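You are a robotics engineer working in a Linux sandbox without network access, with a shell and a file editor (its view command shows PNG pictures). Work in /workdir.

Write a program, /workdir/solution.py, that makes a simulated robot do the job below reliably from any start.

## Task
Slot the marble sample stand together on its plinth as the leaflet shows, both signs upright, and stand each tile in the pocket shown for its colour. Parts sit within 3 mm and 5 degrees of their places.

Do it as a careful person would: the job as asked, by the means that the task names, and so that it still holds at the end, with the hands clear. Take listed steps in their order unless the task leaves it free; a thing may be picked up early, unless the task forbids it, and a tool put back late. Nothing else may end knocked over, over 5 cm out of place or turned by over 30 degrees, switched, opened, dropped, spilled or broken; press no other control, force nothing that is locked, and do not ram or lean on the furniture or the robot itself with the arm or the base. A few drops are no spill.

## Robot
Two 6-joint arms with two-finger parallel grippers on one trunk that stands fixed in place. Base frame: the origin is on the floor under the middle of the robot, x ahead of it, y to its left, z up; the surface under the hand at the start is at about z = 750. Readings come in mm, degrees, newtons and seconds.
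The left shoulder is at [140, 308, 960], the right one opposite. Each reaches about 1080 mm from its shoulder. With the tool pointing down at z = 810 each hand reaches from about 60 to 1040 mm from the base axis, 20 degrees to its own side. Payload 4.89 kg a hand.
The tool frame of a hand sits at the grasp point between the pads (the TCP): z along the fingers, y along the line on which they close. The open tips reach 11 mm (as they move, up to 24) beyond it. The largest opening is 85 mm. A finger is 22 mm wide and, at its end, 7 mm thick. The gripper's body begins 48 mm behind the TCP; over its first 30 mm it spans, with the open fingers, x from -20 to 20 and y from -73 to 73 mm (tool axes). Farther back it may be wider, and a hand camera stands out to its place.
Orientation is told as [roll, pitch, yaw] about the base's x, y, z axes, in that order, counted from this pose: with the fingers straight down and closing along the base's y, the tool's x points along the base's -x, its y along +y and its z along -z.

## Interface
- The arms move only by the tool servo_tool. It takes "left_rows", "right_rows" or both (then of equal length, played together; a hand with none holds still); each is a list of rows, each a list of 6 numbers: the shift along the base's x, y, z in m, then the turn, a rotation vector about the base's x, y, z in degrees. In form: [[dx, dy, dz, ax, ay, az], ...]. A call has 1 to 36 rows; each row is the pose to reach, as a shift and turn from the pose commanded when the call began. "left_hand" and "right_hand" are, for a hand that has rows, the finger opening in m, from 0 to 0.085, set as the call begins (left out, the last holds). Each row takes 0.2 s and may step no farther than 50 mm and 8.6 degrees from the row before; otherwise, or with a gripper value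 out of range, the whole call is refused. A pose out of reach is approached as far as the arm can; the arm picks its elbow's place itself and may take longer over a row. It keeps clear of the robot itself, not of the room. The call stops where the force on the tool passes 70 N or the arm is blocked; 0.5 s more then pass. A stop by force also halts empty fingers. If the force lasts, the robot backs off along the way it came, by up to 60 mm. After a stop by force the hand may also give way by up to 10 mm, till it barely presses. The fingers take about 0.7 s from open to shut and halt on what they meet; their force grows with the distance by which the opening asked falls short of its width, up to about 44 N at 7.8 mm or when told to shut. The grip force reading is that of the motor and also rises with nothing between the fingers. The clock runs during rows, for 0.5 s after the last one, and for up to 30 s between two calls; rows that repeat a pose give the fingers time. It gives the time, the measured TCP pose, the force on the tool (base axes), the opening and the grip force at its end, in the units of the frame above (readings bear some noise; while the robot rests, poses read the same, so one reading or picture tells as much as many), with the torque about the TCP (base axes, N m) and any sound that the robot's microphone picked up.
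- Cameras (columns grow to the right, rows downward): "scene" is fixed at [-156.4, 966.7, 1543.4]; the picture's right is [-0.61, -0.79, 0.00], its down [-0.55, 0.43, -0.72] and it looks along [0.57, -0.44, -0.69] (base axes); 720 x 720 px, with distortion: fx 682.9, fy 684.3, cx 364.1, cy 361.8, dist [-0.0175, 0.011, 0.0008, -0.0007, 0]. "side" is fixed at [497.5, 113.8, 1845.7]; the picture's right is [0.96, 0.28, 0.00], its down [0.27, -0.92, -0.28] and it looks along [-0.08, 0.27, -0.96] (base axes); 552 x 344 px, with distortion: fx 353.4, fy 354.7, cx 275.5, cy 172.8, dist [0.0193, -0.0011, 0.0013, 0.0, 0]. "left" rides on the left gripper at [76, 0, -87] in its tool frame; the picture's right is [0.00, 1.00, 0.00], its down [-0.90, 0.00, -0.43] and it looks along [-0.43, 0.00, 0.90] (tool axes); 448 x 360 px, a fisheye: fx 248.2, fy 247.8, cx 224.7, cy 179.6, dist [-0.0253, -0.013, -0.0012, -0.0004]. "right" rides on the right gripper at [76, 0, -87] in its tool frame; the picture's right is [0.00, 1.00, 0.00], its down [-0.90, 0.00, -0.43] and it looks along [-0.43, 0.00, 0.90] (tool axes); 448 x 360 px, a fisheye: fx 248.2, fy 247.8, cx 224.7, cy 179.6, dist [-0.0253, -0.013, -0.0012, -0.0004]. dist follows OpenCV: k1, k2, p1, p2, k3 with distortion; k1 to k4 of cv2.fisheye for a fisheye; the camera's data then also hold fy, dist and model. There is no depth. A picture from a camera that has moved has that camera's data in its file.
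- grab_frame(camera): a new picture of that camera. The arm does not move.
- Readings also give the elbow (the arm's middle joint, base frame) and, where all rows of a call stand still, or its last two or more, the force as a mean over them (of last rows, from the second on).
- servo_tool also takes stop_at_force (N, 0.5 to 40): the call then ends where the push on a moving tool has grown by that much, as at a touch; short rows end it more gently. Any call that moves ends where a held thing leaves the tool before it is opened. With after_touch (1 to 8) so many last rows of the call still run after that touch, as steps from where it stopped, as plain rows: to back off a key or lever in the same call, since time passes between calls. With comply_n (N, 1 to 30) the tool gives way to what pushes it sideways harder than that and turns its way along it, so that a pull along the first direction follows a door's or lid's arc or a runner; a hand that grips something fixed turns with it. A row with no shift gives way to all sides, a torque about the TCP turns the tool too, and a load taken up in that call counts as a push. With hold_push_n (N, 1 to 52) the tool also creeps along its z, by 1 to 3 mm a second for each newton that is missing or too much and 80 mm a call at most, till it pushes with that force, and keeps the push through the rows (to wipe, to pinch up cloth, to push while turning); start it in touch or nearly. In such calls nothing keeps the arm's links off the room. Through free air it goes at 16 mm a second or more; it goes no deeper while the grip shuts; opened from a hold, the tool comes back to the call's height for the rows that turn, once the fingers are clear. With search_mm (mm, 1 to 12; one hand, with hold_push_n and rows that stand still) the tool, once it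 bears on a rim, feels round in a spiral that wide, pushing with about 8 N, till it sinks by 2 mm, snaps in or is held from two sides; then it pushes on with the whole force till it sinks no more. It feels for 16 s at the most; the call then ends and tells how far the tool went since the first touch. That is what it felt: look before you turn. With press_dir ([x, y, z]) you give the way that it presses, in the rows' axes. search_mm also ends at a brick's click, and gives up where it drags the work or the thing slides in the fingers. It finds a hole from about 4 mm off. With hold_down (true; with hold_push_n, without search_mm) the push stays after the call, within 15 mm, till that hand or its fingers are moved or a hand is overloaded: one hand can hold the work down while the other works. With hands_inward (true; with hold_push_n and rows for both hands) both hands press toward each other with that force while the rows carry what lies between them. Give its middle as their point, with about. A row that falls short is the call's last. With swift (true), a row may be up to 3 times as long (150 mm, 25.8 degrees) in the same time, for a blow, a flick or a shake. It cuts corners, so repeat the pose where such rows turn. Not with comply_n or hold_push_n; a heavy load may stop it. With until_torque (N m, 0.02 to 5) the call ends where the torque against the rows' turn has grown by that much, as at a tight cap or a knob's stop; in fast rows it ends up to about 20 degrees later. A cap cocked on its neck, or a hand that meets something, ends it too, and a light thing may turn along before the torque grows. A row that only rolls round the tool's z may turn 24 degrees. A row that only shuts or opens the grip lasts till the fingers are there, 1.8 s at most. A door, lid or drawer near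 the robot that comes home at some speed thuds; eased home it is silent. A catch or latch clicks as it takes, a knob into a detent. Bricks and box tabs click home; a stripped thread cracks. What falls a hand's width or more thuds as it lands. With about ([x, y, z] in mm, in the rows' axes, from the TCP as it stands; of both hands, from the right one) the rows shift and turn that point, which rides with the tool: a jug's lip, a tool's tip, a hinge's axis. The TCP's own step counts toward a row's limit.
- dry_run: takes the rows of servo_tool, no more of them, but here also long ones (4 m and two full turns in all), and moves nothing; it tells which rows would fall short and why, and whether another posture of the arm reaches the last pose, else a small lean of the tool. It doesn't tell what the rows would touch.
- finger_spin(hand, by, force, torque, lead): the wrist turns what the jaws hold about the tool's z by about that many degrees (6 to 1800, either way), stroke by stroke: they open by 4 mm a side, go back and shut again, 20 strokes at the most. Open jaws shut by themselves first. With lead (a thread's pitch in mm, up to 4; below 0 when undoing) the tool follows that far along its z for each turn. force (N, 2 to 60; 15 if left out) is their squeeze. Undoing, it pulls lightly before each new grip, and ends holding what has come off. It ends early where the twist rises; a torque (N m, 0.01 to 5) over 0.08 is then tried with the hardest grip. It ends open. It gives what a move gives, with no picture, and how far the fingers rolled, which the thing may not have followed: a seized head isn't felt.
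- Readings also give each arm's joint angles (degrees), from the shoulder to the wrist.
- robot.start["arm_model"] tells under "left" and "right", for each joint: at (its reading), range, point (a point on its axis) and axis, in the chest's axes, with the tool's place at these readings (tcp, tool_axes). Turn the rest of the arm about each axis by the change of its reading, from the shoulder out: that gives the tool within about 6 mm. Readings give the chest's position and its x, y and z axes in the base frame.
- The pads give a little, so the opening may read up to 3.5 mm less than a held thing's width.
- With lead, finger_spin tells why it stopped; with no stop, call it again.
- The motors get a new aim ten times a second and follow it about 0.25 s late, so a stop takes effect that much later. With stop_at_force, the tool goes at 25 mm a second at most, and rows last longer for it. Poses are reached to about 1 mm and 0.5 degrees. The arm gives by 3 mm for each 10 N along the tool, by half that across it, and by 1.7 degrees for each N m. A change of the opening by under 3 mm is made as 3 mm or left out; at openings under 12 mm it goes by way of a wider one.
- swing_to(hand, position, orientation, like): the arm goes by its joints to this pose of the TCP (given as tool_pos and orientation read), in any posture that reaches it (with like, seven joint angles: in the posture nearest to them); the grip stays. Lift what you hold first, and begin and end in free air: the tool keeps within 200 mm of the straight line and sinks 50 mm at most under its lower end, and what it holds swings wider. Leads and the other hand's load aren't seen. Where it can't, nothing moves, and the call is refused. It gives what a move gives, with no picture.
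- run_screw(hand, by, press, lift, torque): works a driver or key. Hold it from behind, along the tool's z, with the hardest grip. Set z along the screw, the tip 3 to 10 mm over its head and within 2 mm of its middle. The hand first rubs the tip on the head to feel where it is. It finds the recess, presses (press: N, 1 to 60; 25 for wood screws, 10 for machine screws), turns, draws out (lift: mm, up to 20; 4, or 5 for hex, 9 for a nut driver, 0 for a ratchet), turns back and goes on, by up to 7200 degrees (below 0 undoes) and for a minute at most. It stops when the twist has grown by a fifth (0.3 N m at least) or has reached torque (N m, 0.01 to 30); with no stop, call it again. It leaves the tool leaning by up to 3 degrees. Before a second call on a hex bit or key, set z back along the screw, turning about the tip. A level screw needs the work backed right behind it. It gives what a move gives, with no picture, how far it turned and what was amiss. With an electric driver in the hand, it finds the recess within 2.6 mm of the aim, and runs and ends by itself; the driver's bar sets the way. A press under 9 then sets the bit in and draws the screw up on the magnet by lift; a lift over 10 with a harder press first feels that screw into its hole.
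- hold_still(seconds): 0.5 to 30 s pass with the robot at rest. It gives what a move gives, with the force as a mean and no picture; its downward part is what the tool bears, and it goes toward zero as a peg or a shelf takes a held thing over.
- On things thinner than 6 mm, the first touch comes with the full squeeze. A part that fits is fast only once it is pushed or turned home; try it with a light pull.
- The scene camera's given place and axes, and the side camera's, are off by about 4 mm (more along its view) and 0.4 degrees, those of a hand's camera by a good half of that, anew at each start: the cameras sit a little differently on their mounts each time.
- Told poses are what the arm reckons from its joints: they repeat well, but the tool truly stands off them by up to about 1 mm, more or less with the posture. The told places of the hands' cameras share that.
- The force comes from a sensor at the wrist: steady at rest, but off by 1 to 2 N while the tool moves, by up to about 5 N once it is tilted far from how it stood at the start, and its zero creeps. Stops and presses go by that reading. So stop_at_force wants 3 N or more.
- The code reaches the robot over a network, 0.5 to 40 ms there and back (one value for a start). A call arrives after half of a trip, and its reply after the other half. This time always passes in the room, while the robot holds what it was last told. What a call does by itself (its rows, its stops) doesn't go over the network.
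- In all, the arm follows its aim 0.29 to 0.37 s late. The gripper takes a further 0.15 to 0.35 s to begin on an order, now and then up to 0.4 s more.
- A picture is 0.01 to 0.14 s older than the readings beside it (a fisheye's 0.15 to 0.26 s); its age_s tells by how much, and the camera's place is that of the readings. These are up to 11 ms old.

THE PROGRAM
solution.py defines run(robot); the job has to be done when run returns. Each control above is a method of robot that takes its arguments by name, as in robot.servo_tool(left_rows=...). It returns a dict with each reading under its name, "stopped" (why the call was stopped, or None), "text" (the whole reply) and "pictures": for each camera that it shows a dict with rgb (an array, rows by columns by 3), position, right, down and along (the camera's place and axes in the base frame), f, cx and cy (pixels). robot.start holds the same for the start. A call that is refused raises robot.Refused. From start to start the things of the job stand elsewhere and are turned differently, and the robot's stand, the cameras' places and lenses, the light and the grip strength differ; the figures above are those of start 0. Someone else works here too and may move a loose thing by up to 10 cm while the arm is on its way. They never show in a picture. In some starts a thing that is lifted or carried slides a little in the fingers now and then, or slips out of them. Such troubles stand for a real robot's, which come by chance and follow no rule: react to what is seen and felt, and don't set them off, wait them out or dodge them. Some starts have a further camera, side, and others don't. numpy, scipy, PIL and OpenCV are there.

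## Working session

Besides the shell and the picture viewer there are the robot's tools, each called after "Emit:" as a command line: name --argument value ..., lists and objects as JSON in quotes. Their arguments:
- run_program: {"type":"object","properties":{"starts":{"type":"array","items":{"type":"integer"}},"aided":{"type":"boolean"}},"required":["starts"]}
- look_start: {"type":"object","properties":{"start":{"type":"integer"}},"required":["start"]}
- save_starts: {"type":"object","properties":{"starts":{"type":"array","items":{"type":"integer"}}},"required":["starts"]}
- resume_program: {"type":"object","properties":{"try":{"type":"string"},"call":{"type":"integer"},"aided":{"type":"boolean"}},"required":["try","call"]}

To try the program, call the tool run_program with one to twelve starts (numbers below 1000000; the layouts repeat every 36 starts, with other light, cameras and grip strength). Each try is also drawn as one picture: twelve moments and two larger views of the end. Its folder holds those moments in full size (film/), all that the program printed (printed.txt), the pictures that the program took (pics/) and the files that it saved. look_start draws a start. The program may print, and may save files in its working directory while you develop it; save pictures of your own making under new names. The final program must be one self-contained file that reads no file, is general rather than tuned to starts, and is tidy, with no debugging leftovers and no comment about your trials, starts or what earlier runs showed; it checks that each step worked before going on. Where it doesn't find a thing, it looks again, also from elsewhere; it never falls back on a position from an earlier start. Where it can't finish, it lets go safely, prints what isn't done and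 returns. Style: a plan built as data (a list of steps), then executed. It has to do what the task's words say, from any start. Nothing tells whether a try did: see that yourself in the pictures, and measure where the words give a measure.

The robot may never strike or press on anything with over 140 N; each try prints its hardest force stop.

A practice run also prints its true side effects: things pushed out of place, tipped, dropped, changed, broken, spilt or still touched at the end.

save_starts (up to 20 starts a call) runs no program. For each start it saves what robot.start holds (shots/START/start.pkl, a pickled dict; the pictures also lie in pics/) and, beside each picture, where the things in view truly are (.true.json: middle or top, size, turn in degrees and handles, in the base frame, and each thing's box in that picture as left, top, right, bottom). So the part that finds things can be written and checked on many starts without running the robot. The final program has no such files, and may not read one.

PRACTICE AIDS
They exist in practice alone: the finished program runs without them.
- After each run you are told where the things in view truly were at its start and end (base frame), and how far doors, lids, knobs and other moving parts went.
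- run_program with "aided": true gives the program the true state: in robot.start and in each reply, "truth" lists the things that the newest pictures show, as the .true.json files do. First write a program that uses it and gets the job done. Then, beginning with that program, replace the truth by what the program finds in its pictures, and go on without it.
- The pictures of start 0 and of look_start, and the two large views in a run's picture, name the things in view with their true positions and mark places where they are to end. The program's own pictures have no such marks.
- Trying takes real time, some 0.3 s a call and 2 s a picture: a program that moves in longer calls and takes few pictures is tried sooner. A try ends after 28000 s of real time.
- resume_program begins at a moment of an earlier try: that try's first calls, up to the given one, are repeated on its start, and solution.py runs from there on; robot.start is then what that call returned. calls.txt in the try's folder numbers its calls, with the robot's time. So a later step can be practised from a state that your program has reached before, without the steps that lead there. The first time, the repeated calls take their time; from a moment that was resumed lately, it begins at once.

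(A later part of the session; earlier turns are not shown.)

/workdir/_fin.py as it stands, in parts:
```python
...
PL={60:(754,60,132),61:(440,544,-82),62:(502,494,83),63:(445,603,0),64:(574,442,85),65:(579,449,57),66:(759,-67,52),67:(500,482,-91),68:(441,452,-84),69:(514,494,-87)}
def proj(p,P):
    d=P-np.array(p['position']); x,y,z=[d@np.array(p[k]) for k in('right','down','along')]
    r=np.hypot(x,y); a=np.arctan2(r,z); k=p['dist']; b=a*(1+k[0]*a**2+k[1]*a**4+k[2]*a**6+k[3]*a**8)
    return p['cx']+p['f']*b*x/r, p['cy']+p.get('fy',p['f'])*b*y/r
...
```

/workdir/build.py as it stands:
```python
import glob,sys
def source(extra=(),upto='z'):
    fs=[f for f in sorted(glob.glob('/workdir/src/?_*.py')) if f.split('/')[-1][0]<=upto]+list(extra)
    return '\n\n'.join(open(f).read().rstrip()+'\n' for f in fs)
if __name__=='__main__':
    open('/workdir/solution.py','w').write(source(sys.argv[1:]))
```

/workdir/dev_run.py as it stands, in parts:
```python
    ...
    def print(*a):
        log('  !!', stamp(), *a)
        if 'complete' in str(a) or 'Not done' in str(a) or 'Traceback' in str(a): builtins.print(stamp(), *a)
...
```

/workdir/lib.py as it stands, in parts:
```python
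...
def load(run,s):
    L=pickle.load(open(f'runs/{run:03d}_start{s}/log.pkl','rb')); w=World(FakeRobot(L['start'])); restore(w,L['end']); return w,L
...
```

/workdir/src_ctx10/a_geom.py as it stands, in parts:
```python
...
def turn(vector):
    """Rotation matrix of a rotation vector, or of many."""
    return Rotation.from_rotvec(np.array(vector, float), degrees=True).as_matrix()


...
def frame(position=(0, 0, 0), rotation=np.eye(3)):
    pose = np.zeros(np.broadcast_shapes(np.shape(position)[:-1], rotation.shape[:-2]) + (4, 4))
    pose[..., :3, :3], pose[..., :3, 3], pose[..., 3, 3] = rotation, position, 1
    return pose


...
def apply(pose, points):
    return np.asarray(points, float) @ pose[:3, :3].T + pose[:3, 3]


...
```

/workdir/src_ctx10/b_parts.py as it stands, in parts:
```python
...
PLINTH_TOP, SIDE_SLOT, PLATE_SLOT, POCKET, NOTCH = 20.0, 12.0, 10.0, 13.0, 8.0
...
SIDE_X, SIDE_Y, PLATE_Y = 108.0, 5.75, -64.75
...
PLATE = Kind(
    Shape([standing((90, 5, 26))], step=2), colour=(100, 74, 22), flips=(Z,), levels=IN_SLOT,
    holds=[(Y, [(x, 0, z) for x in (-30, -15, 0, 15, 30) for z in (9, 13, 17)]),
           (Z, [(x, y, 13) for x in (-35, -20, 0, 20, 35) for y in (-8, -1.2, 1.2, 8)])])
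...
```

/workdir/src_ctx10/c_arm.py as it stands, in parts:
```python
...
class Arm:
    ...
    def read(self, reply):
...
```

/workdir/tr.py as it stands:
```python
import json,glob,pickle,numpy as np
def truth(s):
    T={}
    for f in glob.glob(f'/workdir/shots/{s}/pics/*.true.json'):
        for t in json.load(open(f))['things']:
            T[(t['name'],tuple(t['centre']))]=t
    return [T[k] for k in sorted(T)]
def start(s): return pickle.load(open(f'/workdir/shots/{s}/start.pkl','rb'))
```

View /workdir/v/s1.png

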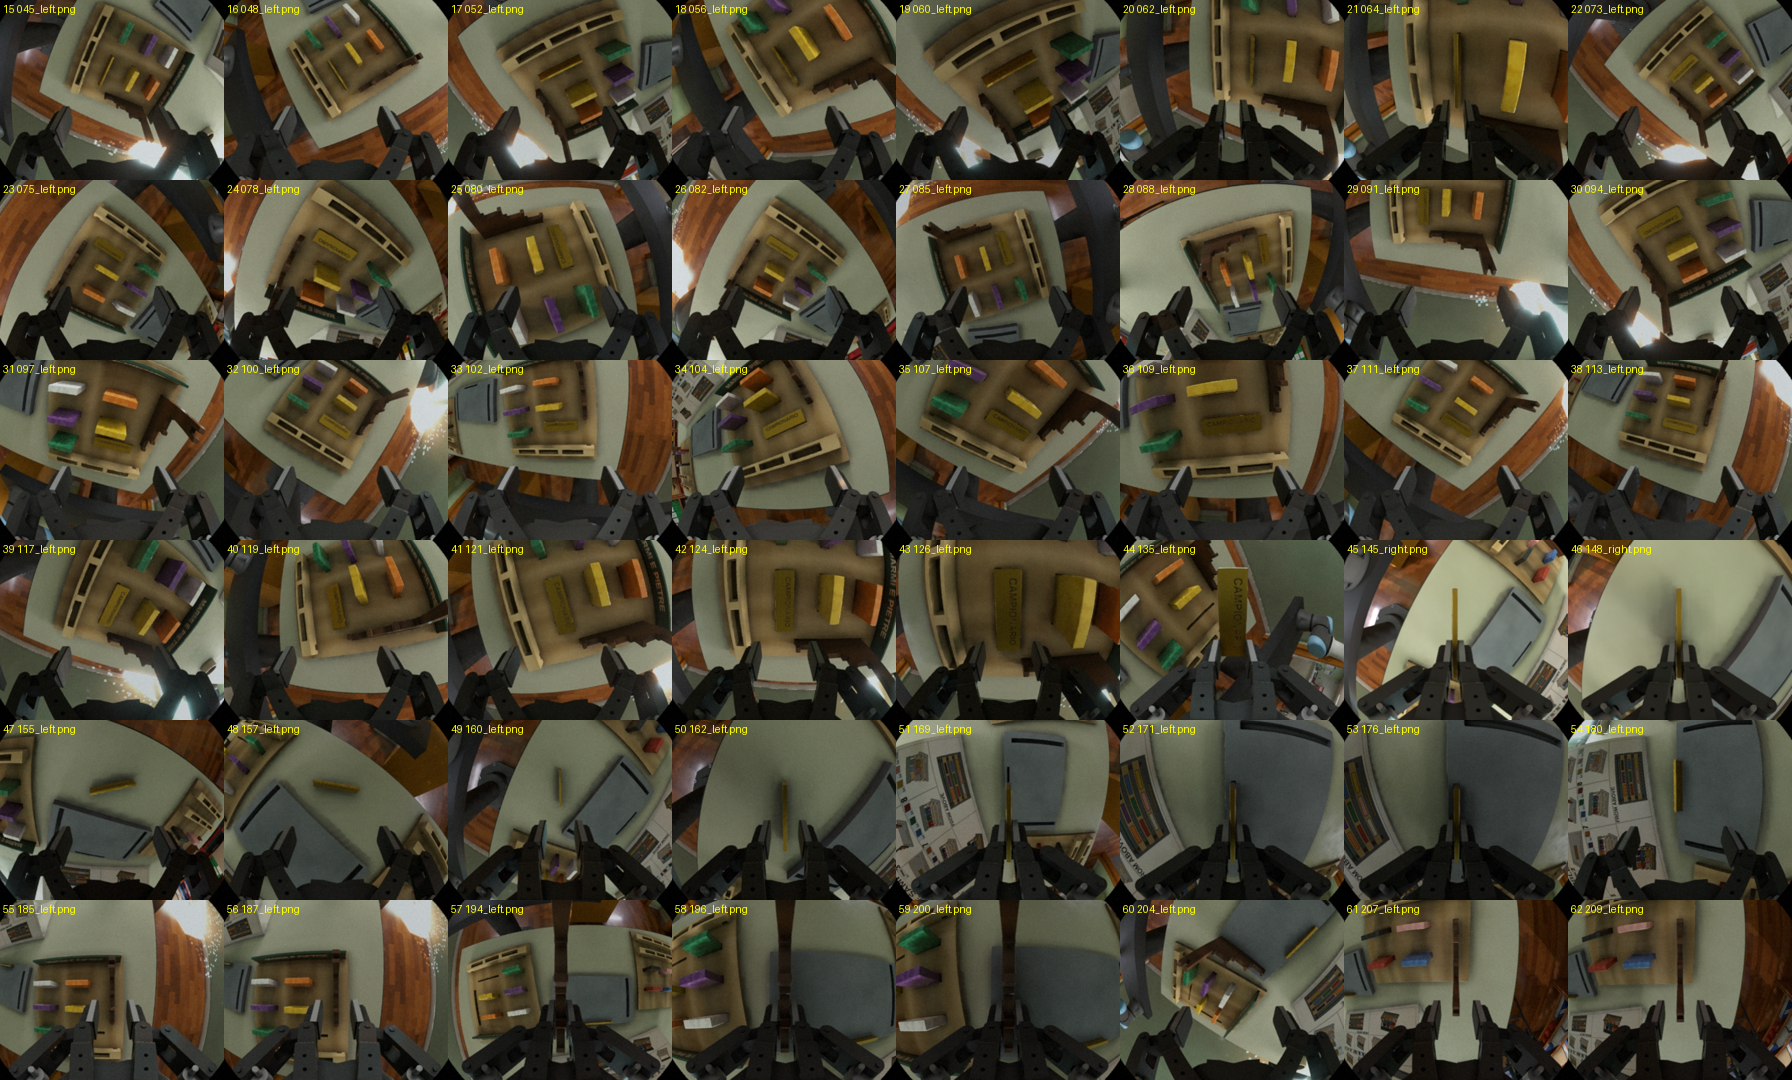

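View /workdir/v/s2.png

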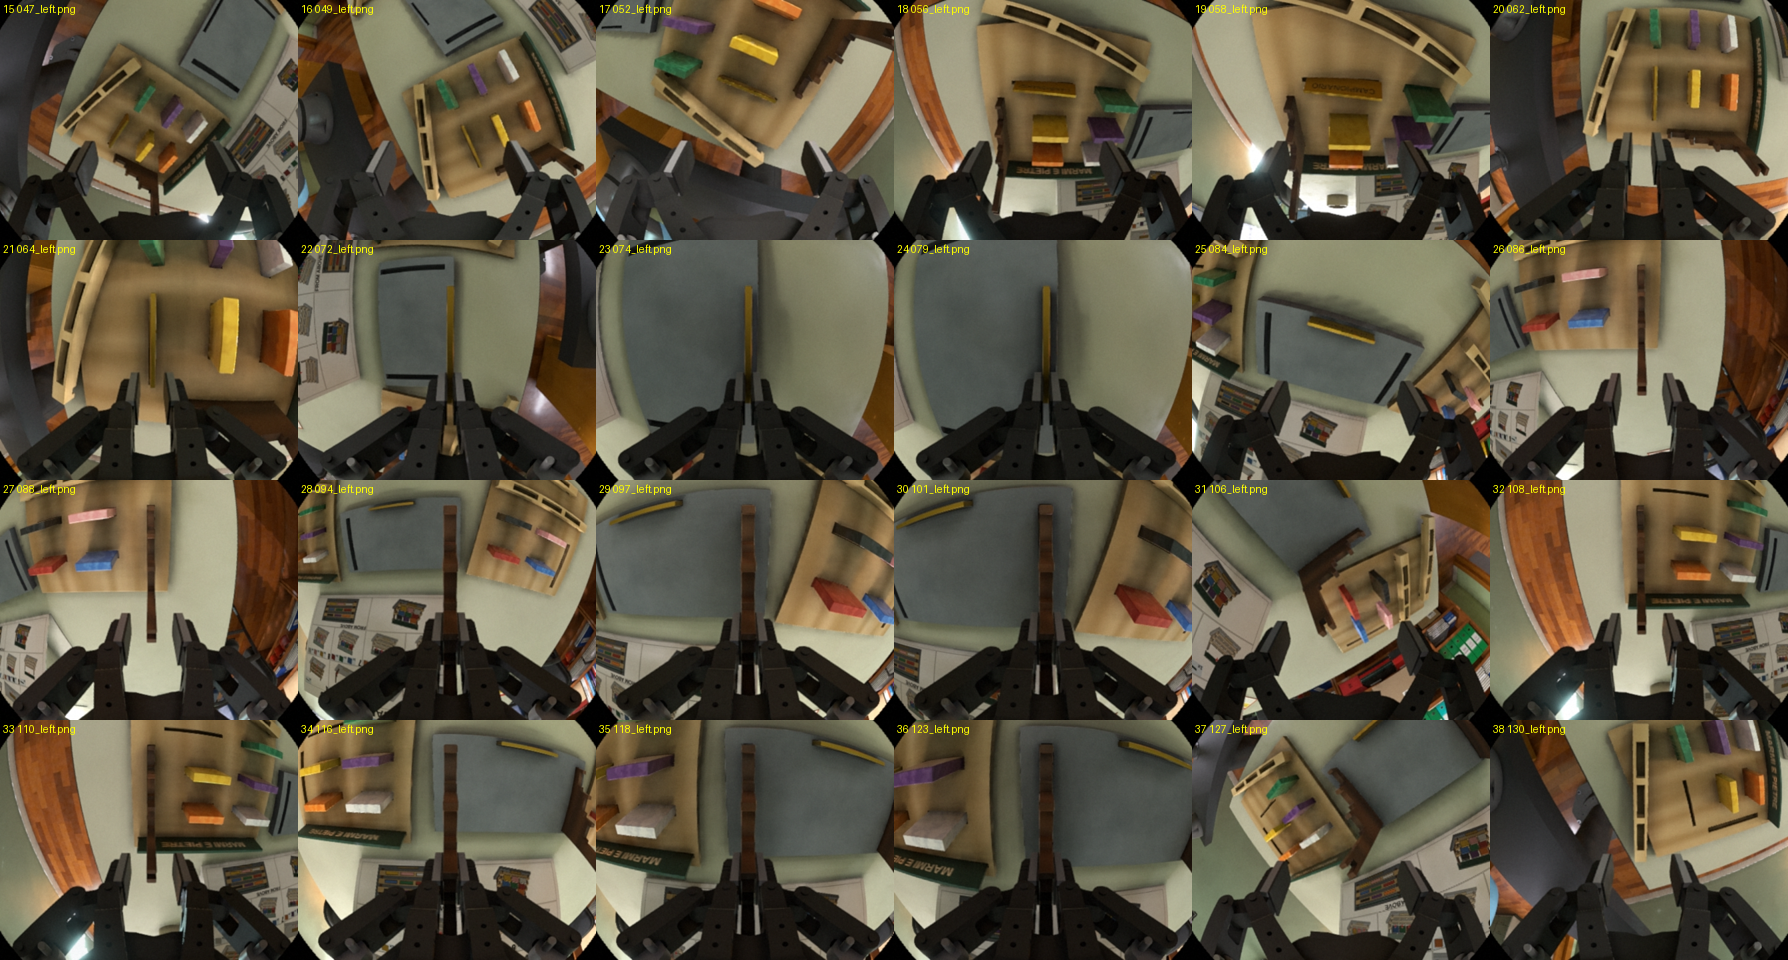

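```bash
cd /workdir; cat > _fin3.py <<'E'
from lib import *
import json
from PIL import Image,ImageDraw
exec(open('_fin.py').read().split("S=Image.new")[0].split('\n',2)[2])
L,T,H=PLATE.shape.size; x,y,t=PL[64]
fs=sorted(glob.glob('runs/035_start64/pics/*.png'),key=lambda f:int(f.split('/')[-1].split('_')[0]))
pose=frame((x,y,750),turn(t*Z))@frame((0,PLATE_Y,PLINTH_TOP-PLATE_SLOT)); c=apply(pose,(0,0,H/2)); out=[]
for k,f in enumerate(fs):
    if k<54: continue
    p=json.load(open(f[:-3]+'json')); e=np.array(p['position'])-c; D=np.linalg.norm(e); face=e@pose[:3,1]/D; sg=np.sign(face)
    if sg>0 and k>68: continue
    u,v=np.meshgrid(np.linspace(-L/2-6,L/2+6,440),np.linspace(H+8,-3,150))
    a,b=proj(p,apply(pose,np.stack([-sg*u,0*u+sg*T/2,v],-1)))
    if a.min()<0 or a.max()>447 or b.min()<0 or b.max()>359: continue
    o=cv2.remap(np.array(Image.open(f).convert('RGB')),a.astype('f4'),b.astype('f4'),cv2.INTER_CUBIC)
    out.append((np.hypot(a[0,220]-a[-1,220],b[0,220]-b[-1,220]),k,o))
S=Image.new('RGB',(1760,1000))
for j,(q,k,o) in enumerate(sorted(out,key=lambda r:-r[0])[:12]):
    o=Image.fromarray(np.clip(o*(140/np.percentile(o[50:100,60:380,0],70)),0,255).astype('u1')); ImageDraw.Draw(o).text((3,3),f'pic {k} {q:.0f}px',fill='red'); S.paste(o,(j%4*440,j//4*152))
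for j,(k,box) in enumerate(((44,(150,40,300,220)),(47,(165,85,295,175)),(48,(160,90,290,180)))):
    im=np.array(Image.open(fs[k]).convert('RGB').crop(box)); s=min(560/im.shape[1],520/im.shape[0])
    S.paste(Image.fromarray(np.clip(cv2.resize(im,None,fx=s,fy=s,interpolation=cv2.INTER_CUBIC)*2.2,0,255).astype('u1')),(j*580,470))
S.save('v/plates.png')
E
python _fin3.py; grep -n "^18[0-3] " runs/035_start64/calls.txt
```

```text
180:180 390.0 s servo_tool
181:181 393.5 s servo_tool
182:182 393.5 s grab_frame
183:183 395.6 s servo_tool
```

View /workdir/v/plates.png

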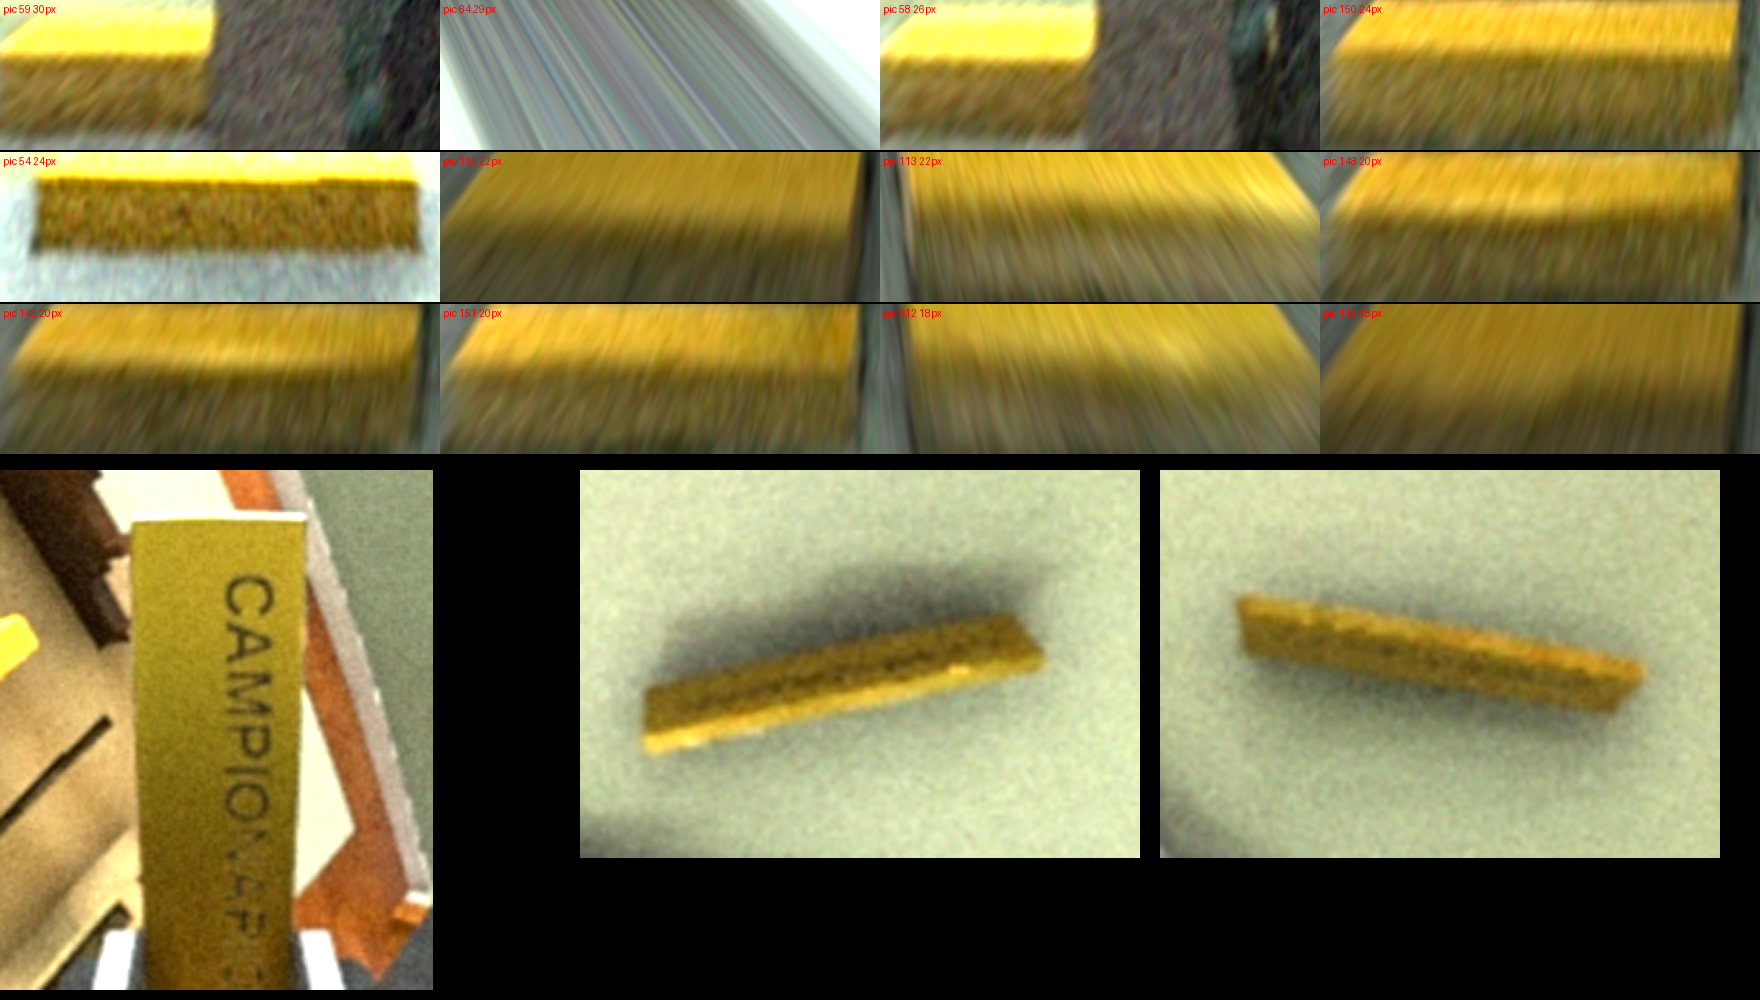

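```bash
cd /workdir; cat > _err.py <<'E'
import numpy as np
# plinth; 2 sides; rails front/middle/back; tiles white..black; header  (x, y, yaw), from the run's report
D={60:"754 60 132;676 135 132;822 -24 132;782 85 -48;755 61 132;728 37 -48;826 36 133;782 85 -48;737 134 132;799 12 132;756 61 132;711 109 132;773 -11 132;728 37 132;684 86 133;710 20 -48",
61:"440 544 -82;461 438 -82;432 652 -82;403 539 -82;438 544 98;474 549 -82;394 604 -82;403 539 -82;412 474 -82;430 610 98;439 544 -82;448 479 98;465 614 -82;474 549 -82;483 484 98;499 552 98",
62:"502 494 83;509 602 83;483 388 83;540 490 83;504 494 -97;468 498 -97;532 424 -97;539 490 -97;548 555 83;496 428 -97;504 493 83;511 559 -97;460 433 84;468 498 83;476 564 -97;443 502 83",
63:"445 603 0;337 610 0;553 609 0;446 565 0;446 601 0;445 637 180;380 566 0;446 565 0;511 565 0;380 601 179;446 601 0;512 601 180;379 638 0;445 638 0;511 637 180;445 662 0",
64:"574 442 85;578 551 85;558 336 85;612 439 85;577 443 84;541 446 -95;606 373 -95;613 438 -96;618 504 -95;571 377 -96;577 443 84;583 508 -96;535 381 85;541 446 84;547 511 -95;516 448 85",
65:"579 449 57;514 363 57;633 543 57;610 428 -123;580 449 57;550 468 57;574 374 56;610 428 -123;646 483 56;544 394 -123;580 448 56;616 503 -124;514 413 57;550 468 57;586 523 -124;529 482 57",
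66:"759 -67 52;820 22 52;687 -148 52;789 -90 -128;760 -68 52;732 -46 -128;748 -142 -128;789 -90 -128;830 -38 52;720 -120 -128;760 -68 52;801 -16 52;692 -98 -128;732 -46 53;773 6 52;712 -30 52",
67:"500 482 -91;507 590 -90;505 374 -91;462 483 89;498 482 89;534 482 90;463 549 -90;462 483 89;461 417 -91;498 549 -91;498 483 -91;497 417 -91;534 548 -90;534 482 -90;533 416 89;558 482 89",
68:"441 452 -84;460 345 -84;436 560 -84;403 448 -84;440 452 96;475 456 96;396 513 -83;403 448 97;411 383 -84;432 517 97;440 452 -84;447 386 97;468 521 -83;475 456 -83;483 390 96;500 459 96",
69:"514 494 -87;514 602 -87;526 386 -87;476 492 93;512 494 93;548 496 93;473 557 -87;476 492 93;480 426 -87;509 560 -86;513 494 -87;516 428 -86;544 561 -86;548 496 -86;552 430 93;573 497 -87"}
Y=[-38.25,-2.25,33.75]; N=np.array([(-108,5.75),(108,5.75)]+[(0,y) for y in Y]+[(x,y) for y in Y for x in(-66,0,66)]+[(0,59.25)])
for s,t in D.items():
    A=np.array([r.split() for r in t.split(';')],float); a=np.radians(A[0,2]); P=(A[1:,:2]-A[0,:2])@np.array([[np.cos(a),-np.sin(a)],[np.sin(a),np.cos(a)]])
    P[:2]=P[:2][np.argsort(P[:2,0])]
    print(s,'worst mm %.1f'%np.linalg.norm(P-N,axis=1).max(),'worst deg',np.abs((A[1:,2]-A[0,2]+90)%180-90).max())
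E
python _err.py; cmp solution.py runs/035_start69/solution.py && echo "final build in place"; grep -n "open(\|pickle\|truth" solution.py
```

```text
60 worst mm 2.0 worst deg 1.0
61 worst mm 1.7 worst deg 0.0
62 worst mm 1.3 worst deg 1.0
63 worst mm 1.6 worst deg 1.0
64 worst mm 1.8 worst deg 1.0
65 worst mm 2.0 worst deg 1.0
66 worst mm 1.1 worst deg 1.0
67 worst mm 1.6 worst deg 1.0
68 worst mm 2.0 worst deg 1.0
69 worst mm 1.3 worst deg 1.0
final build in place
```

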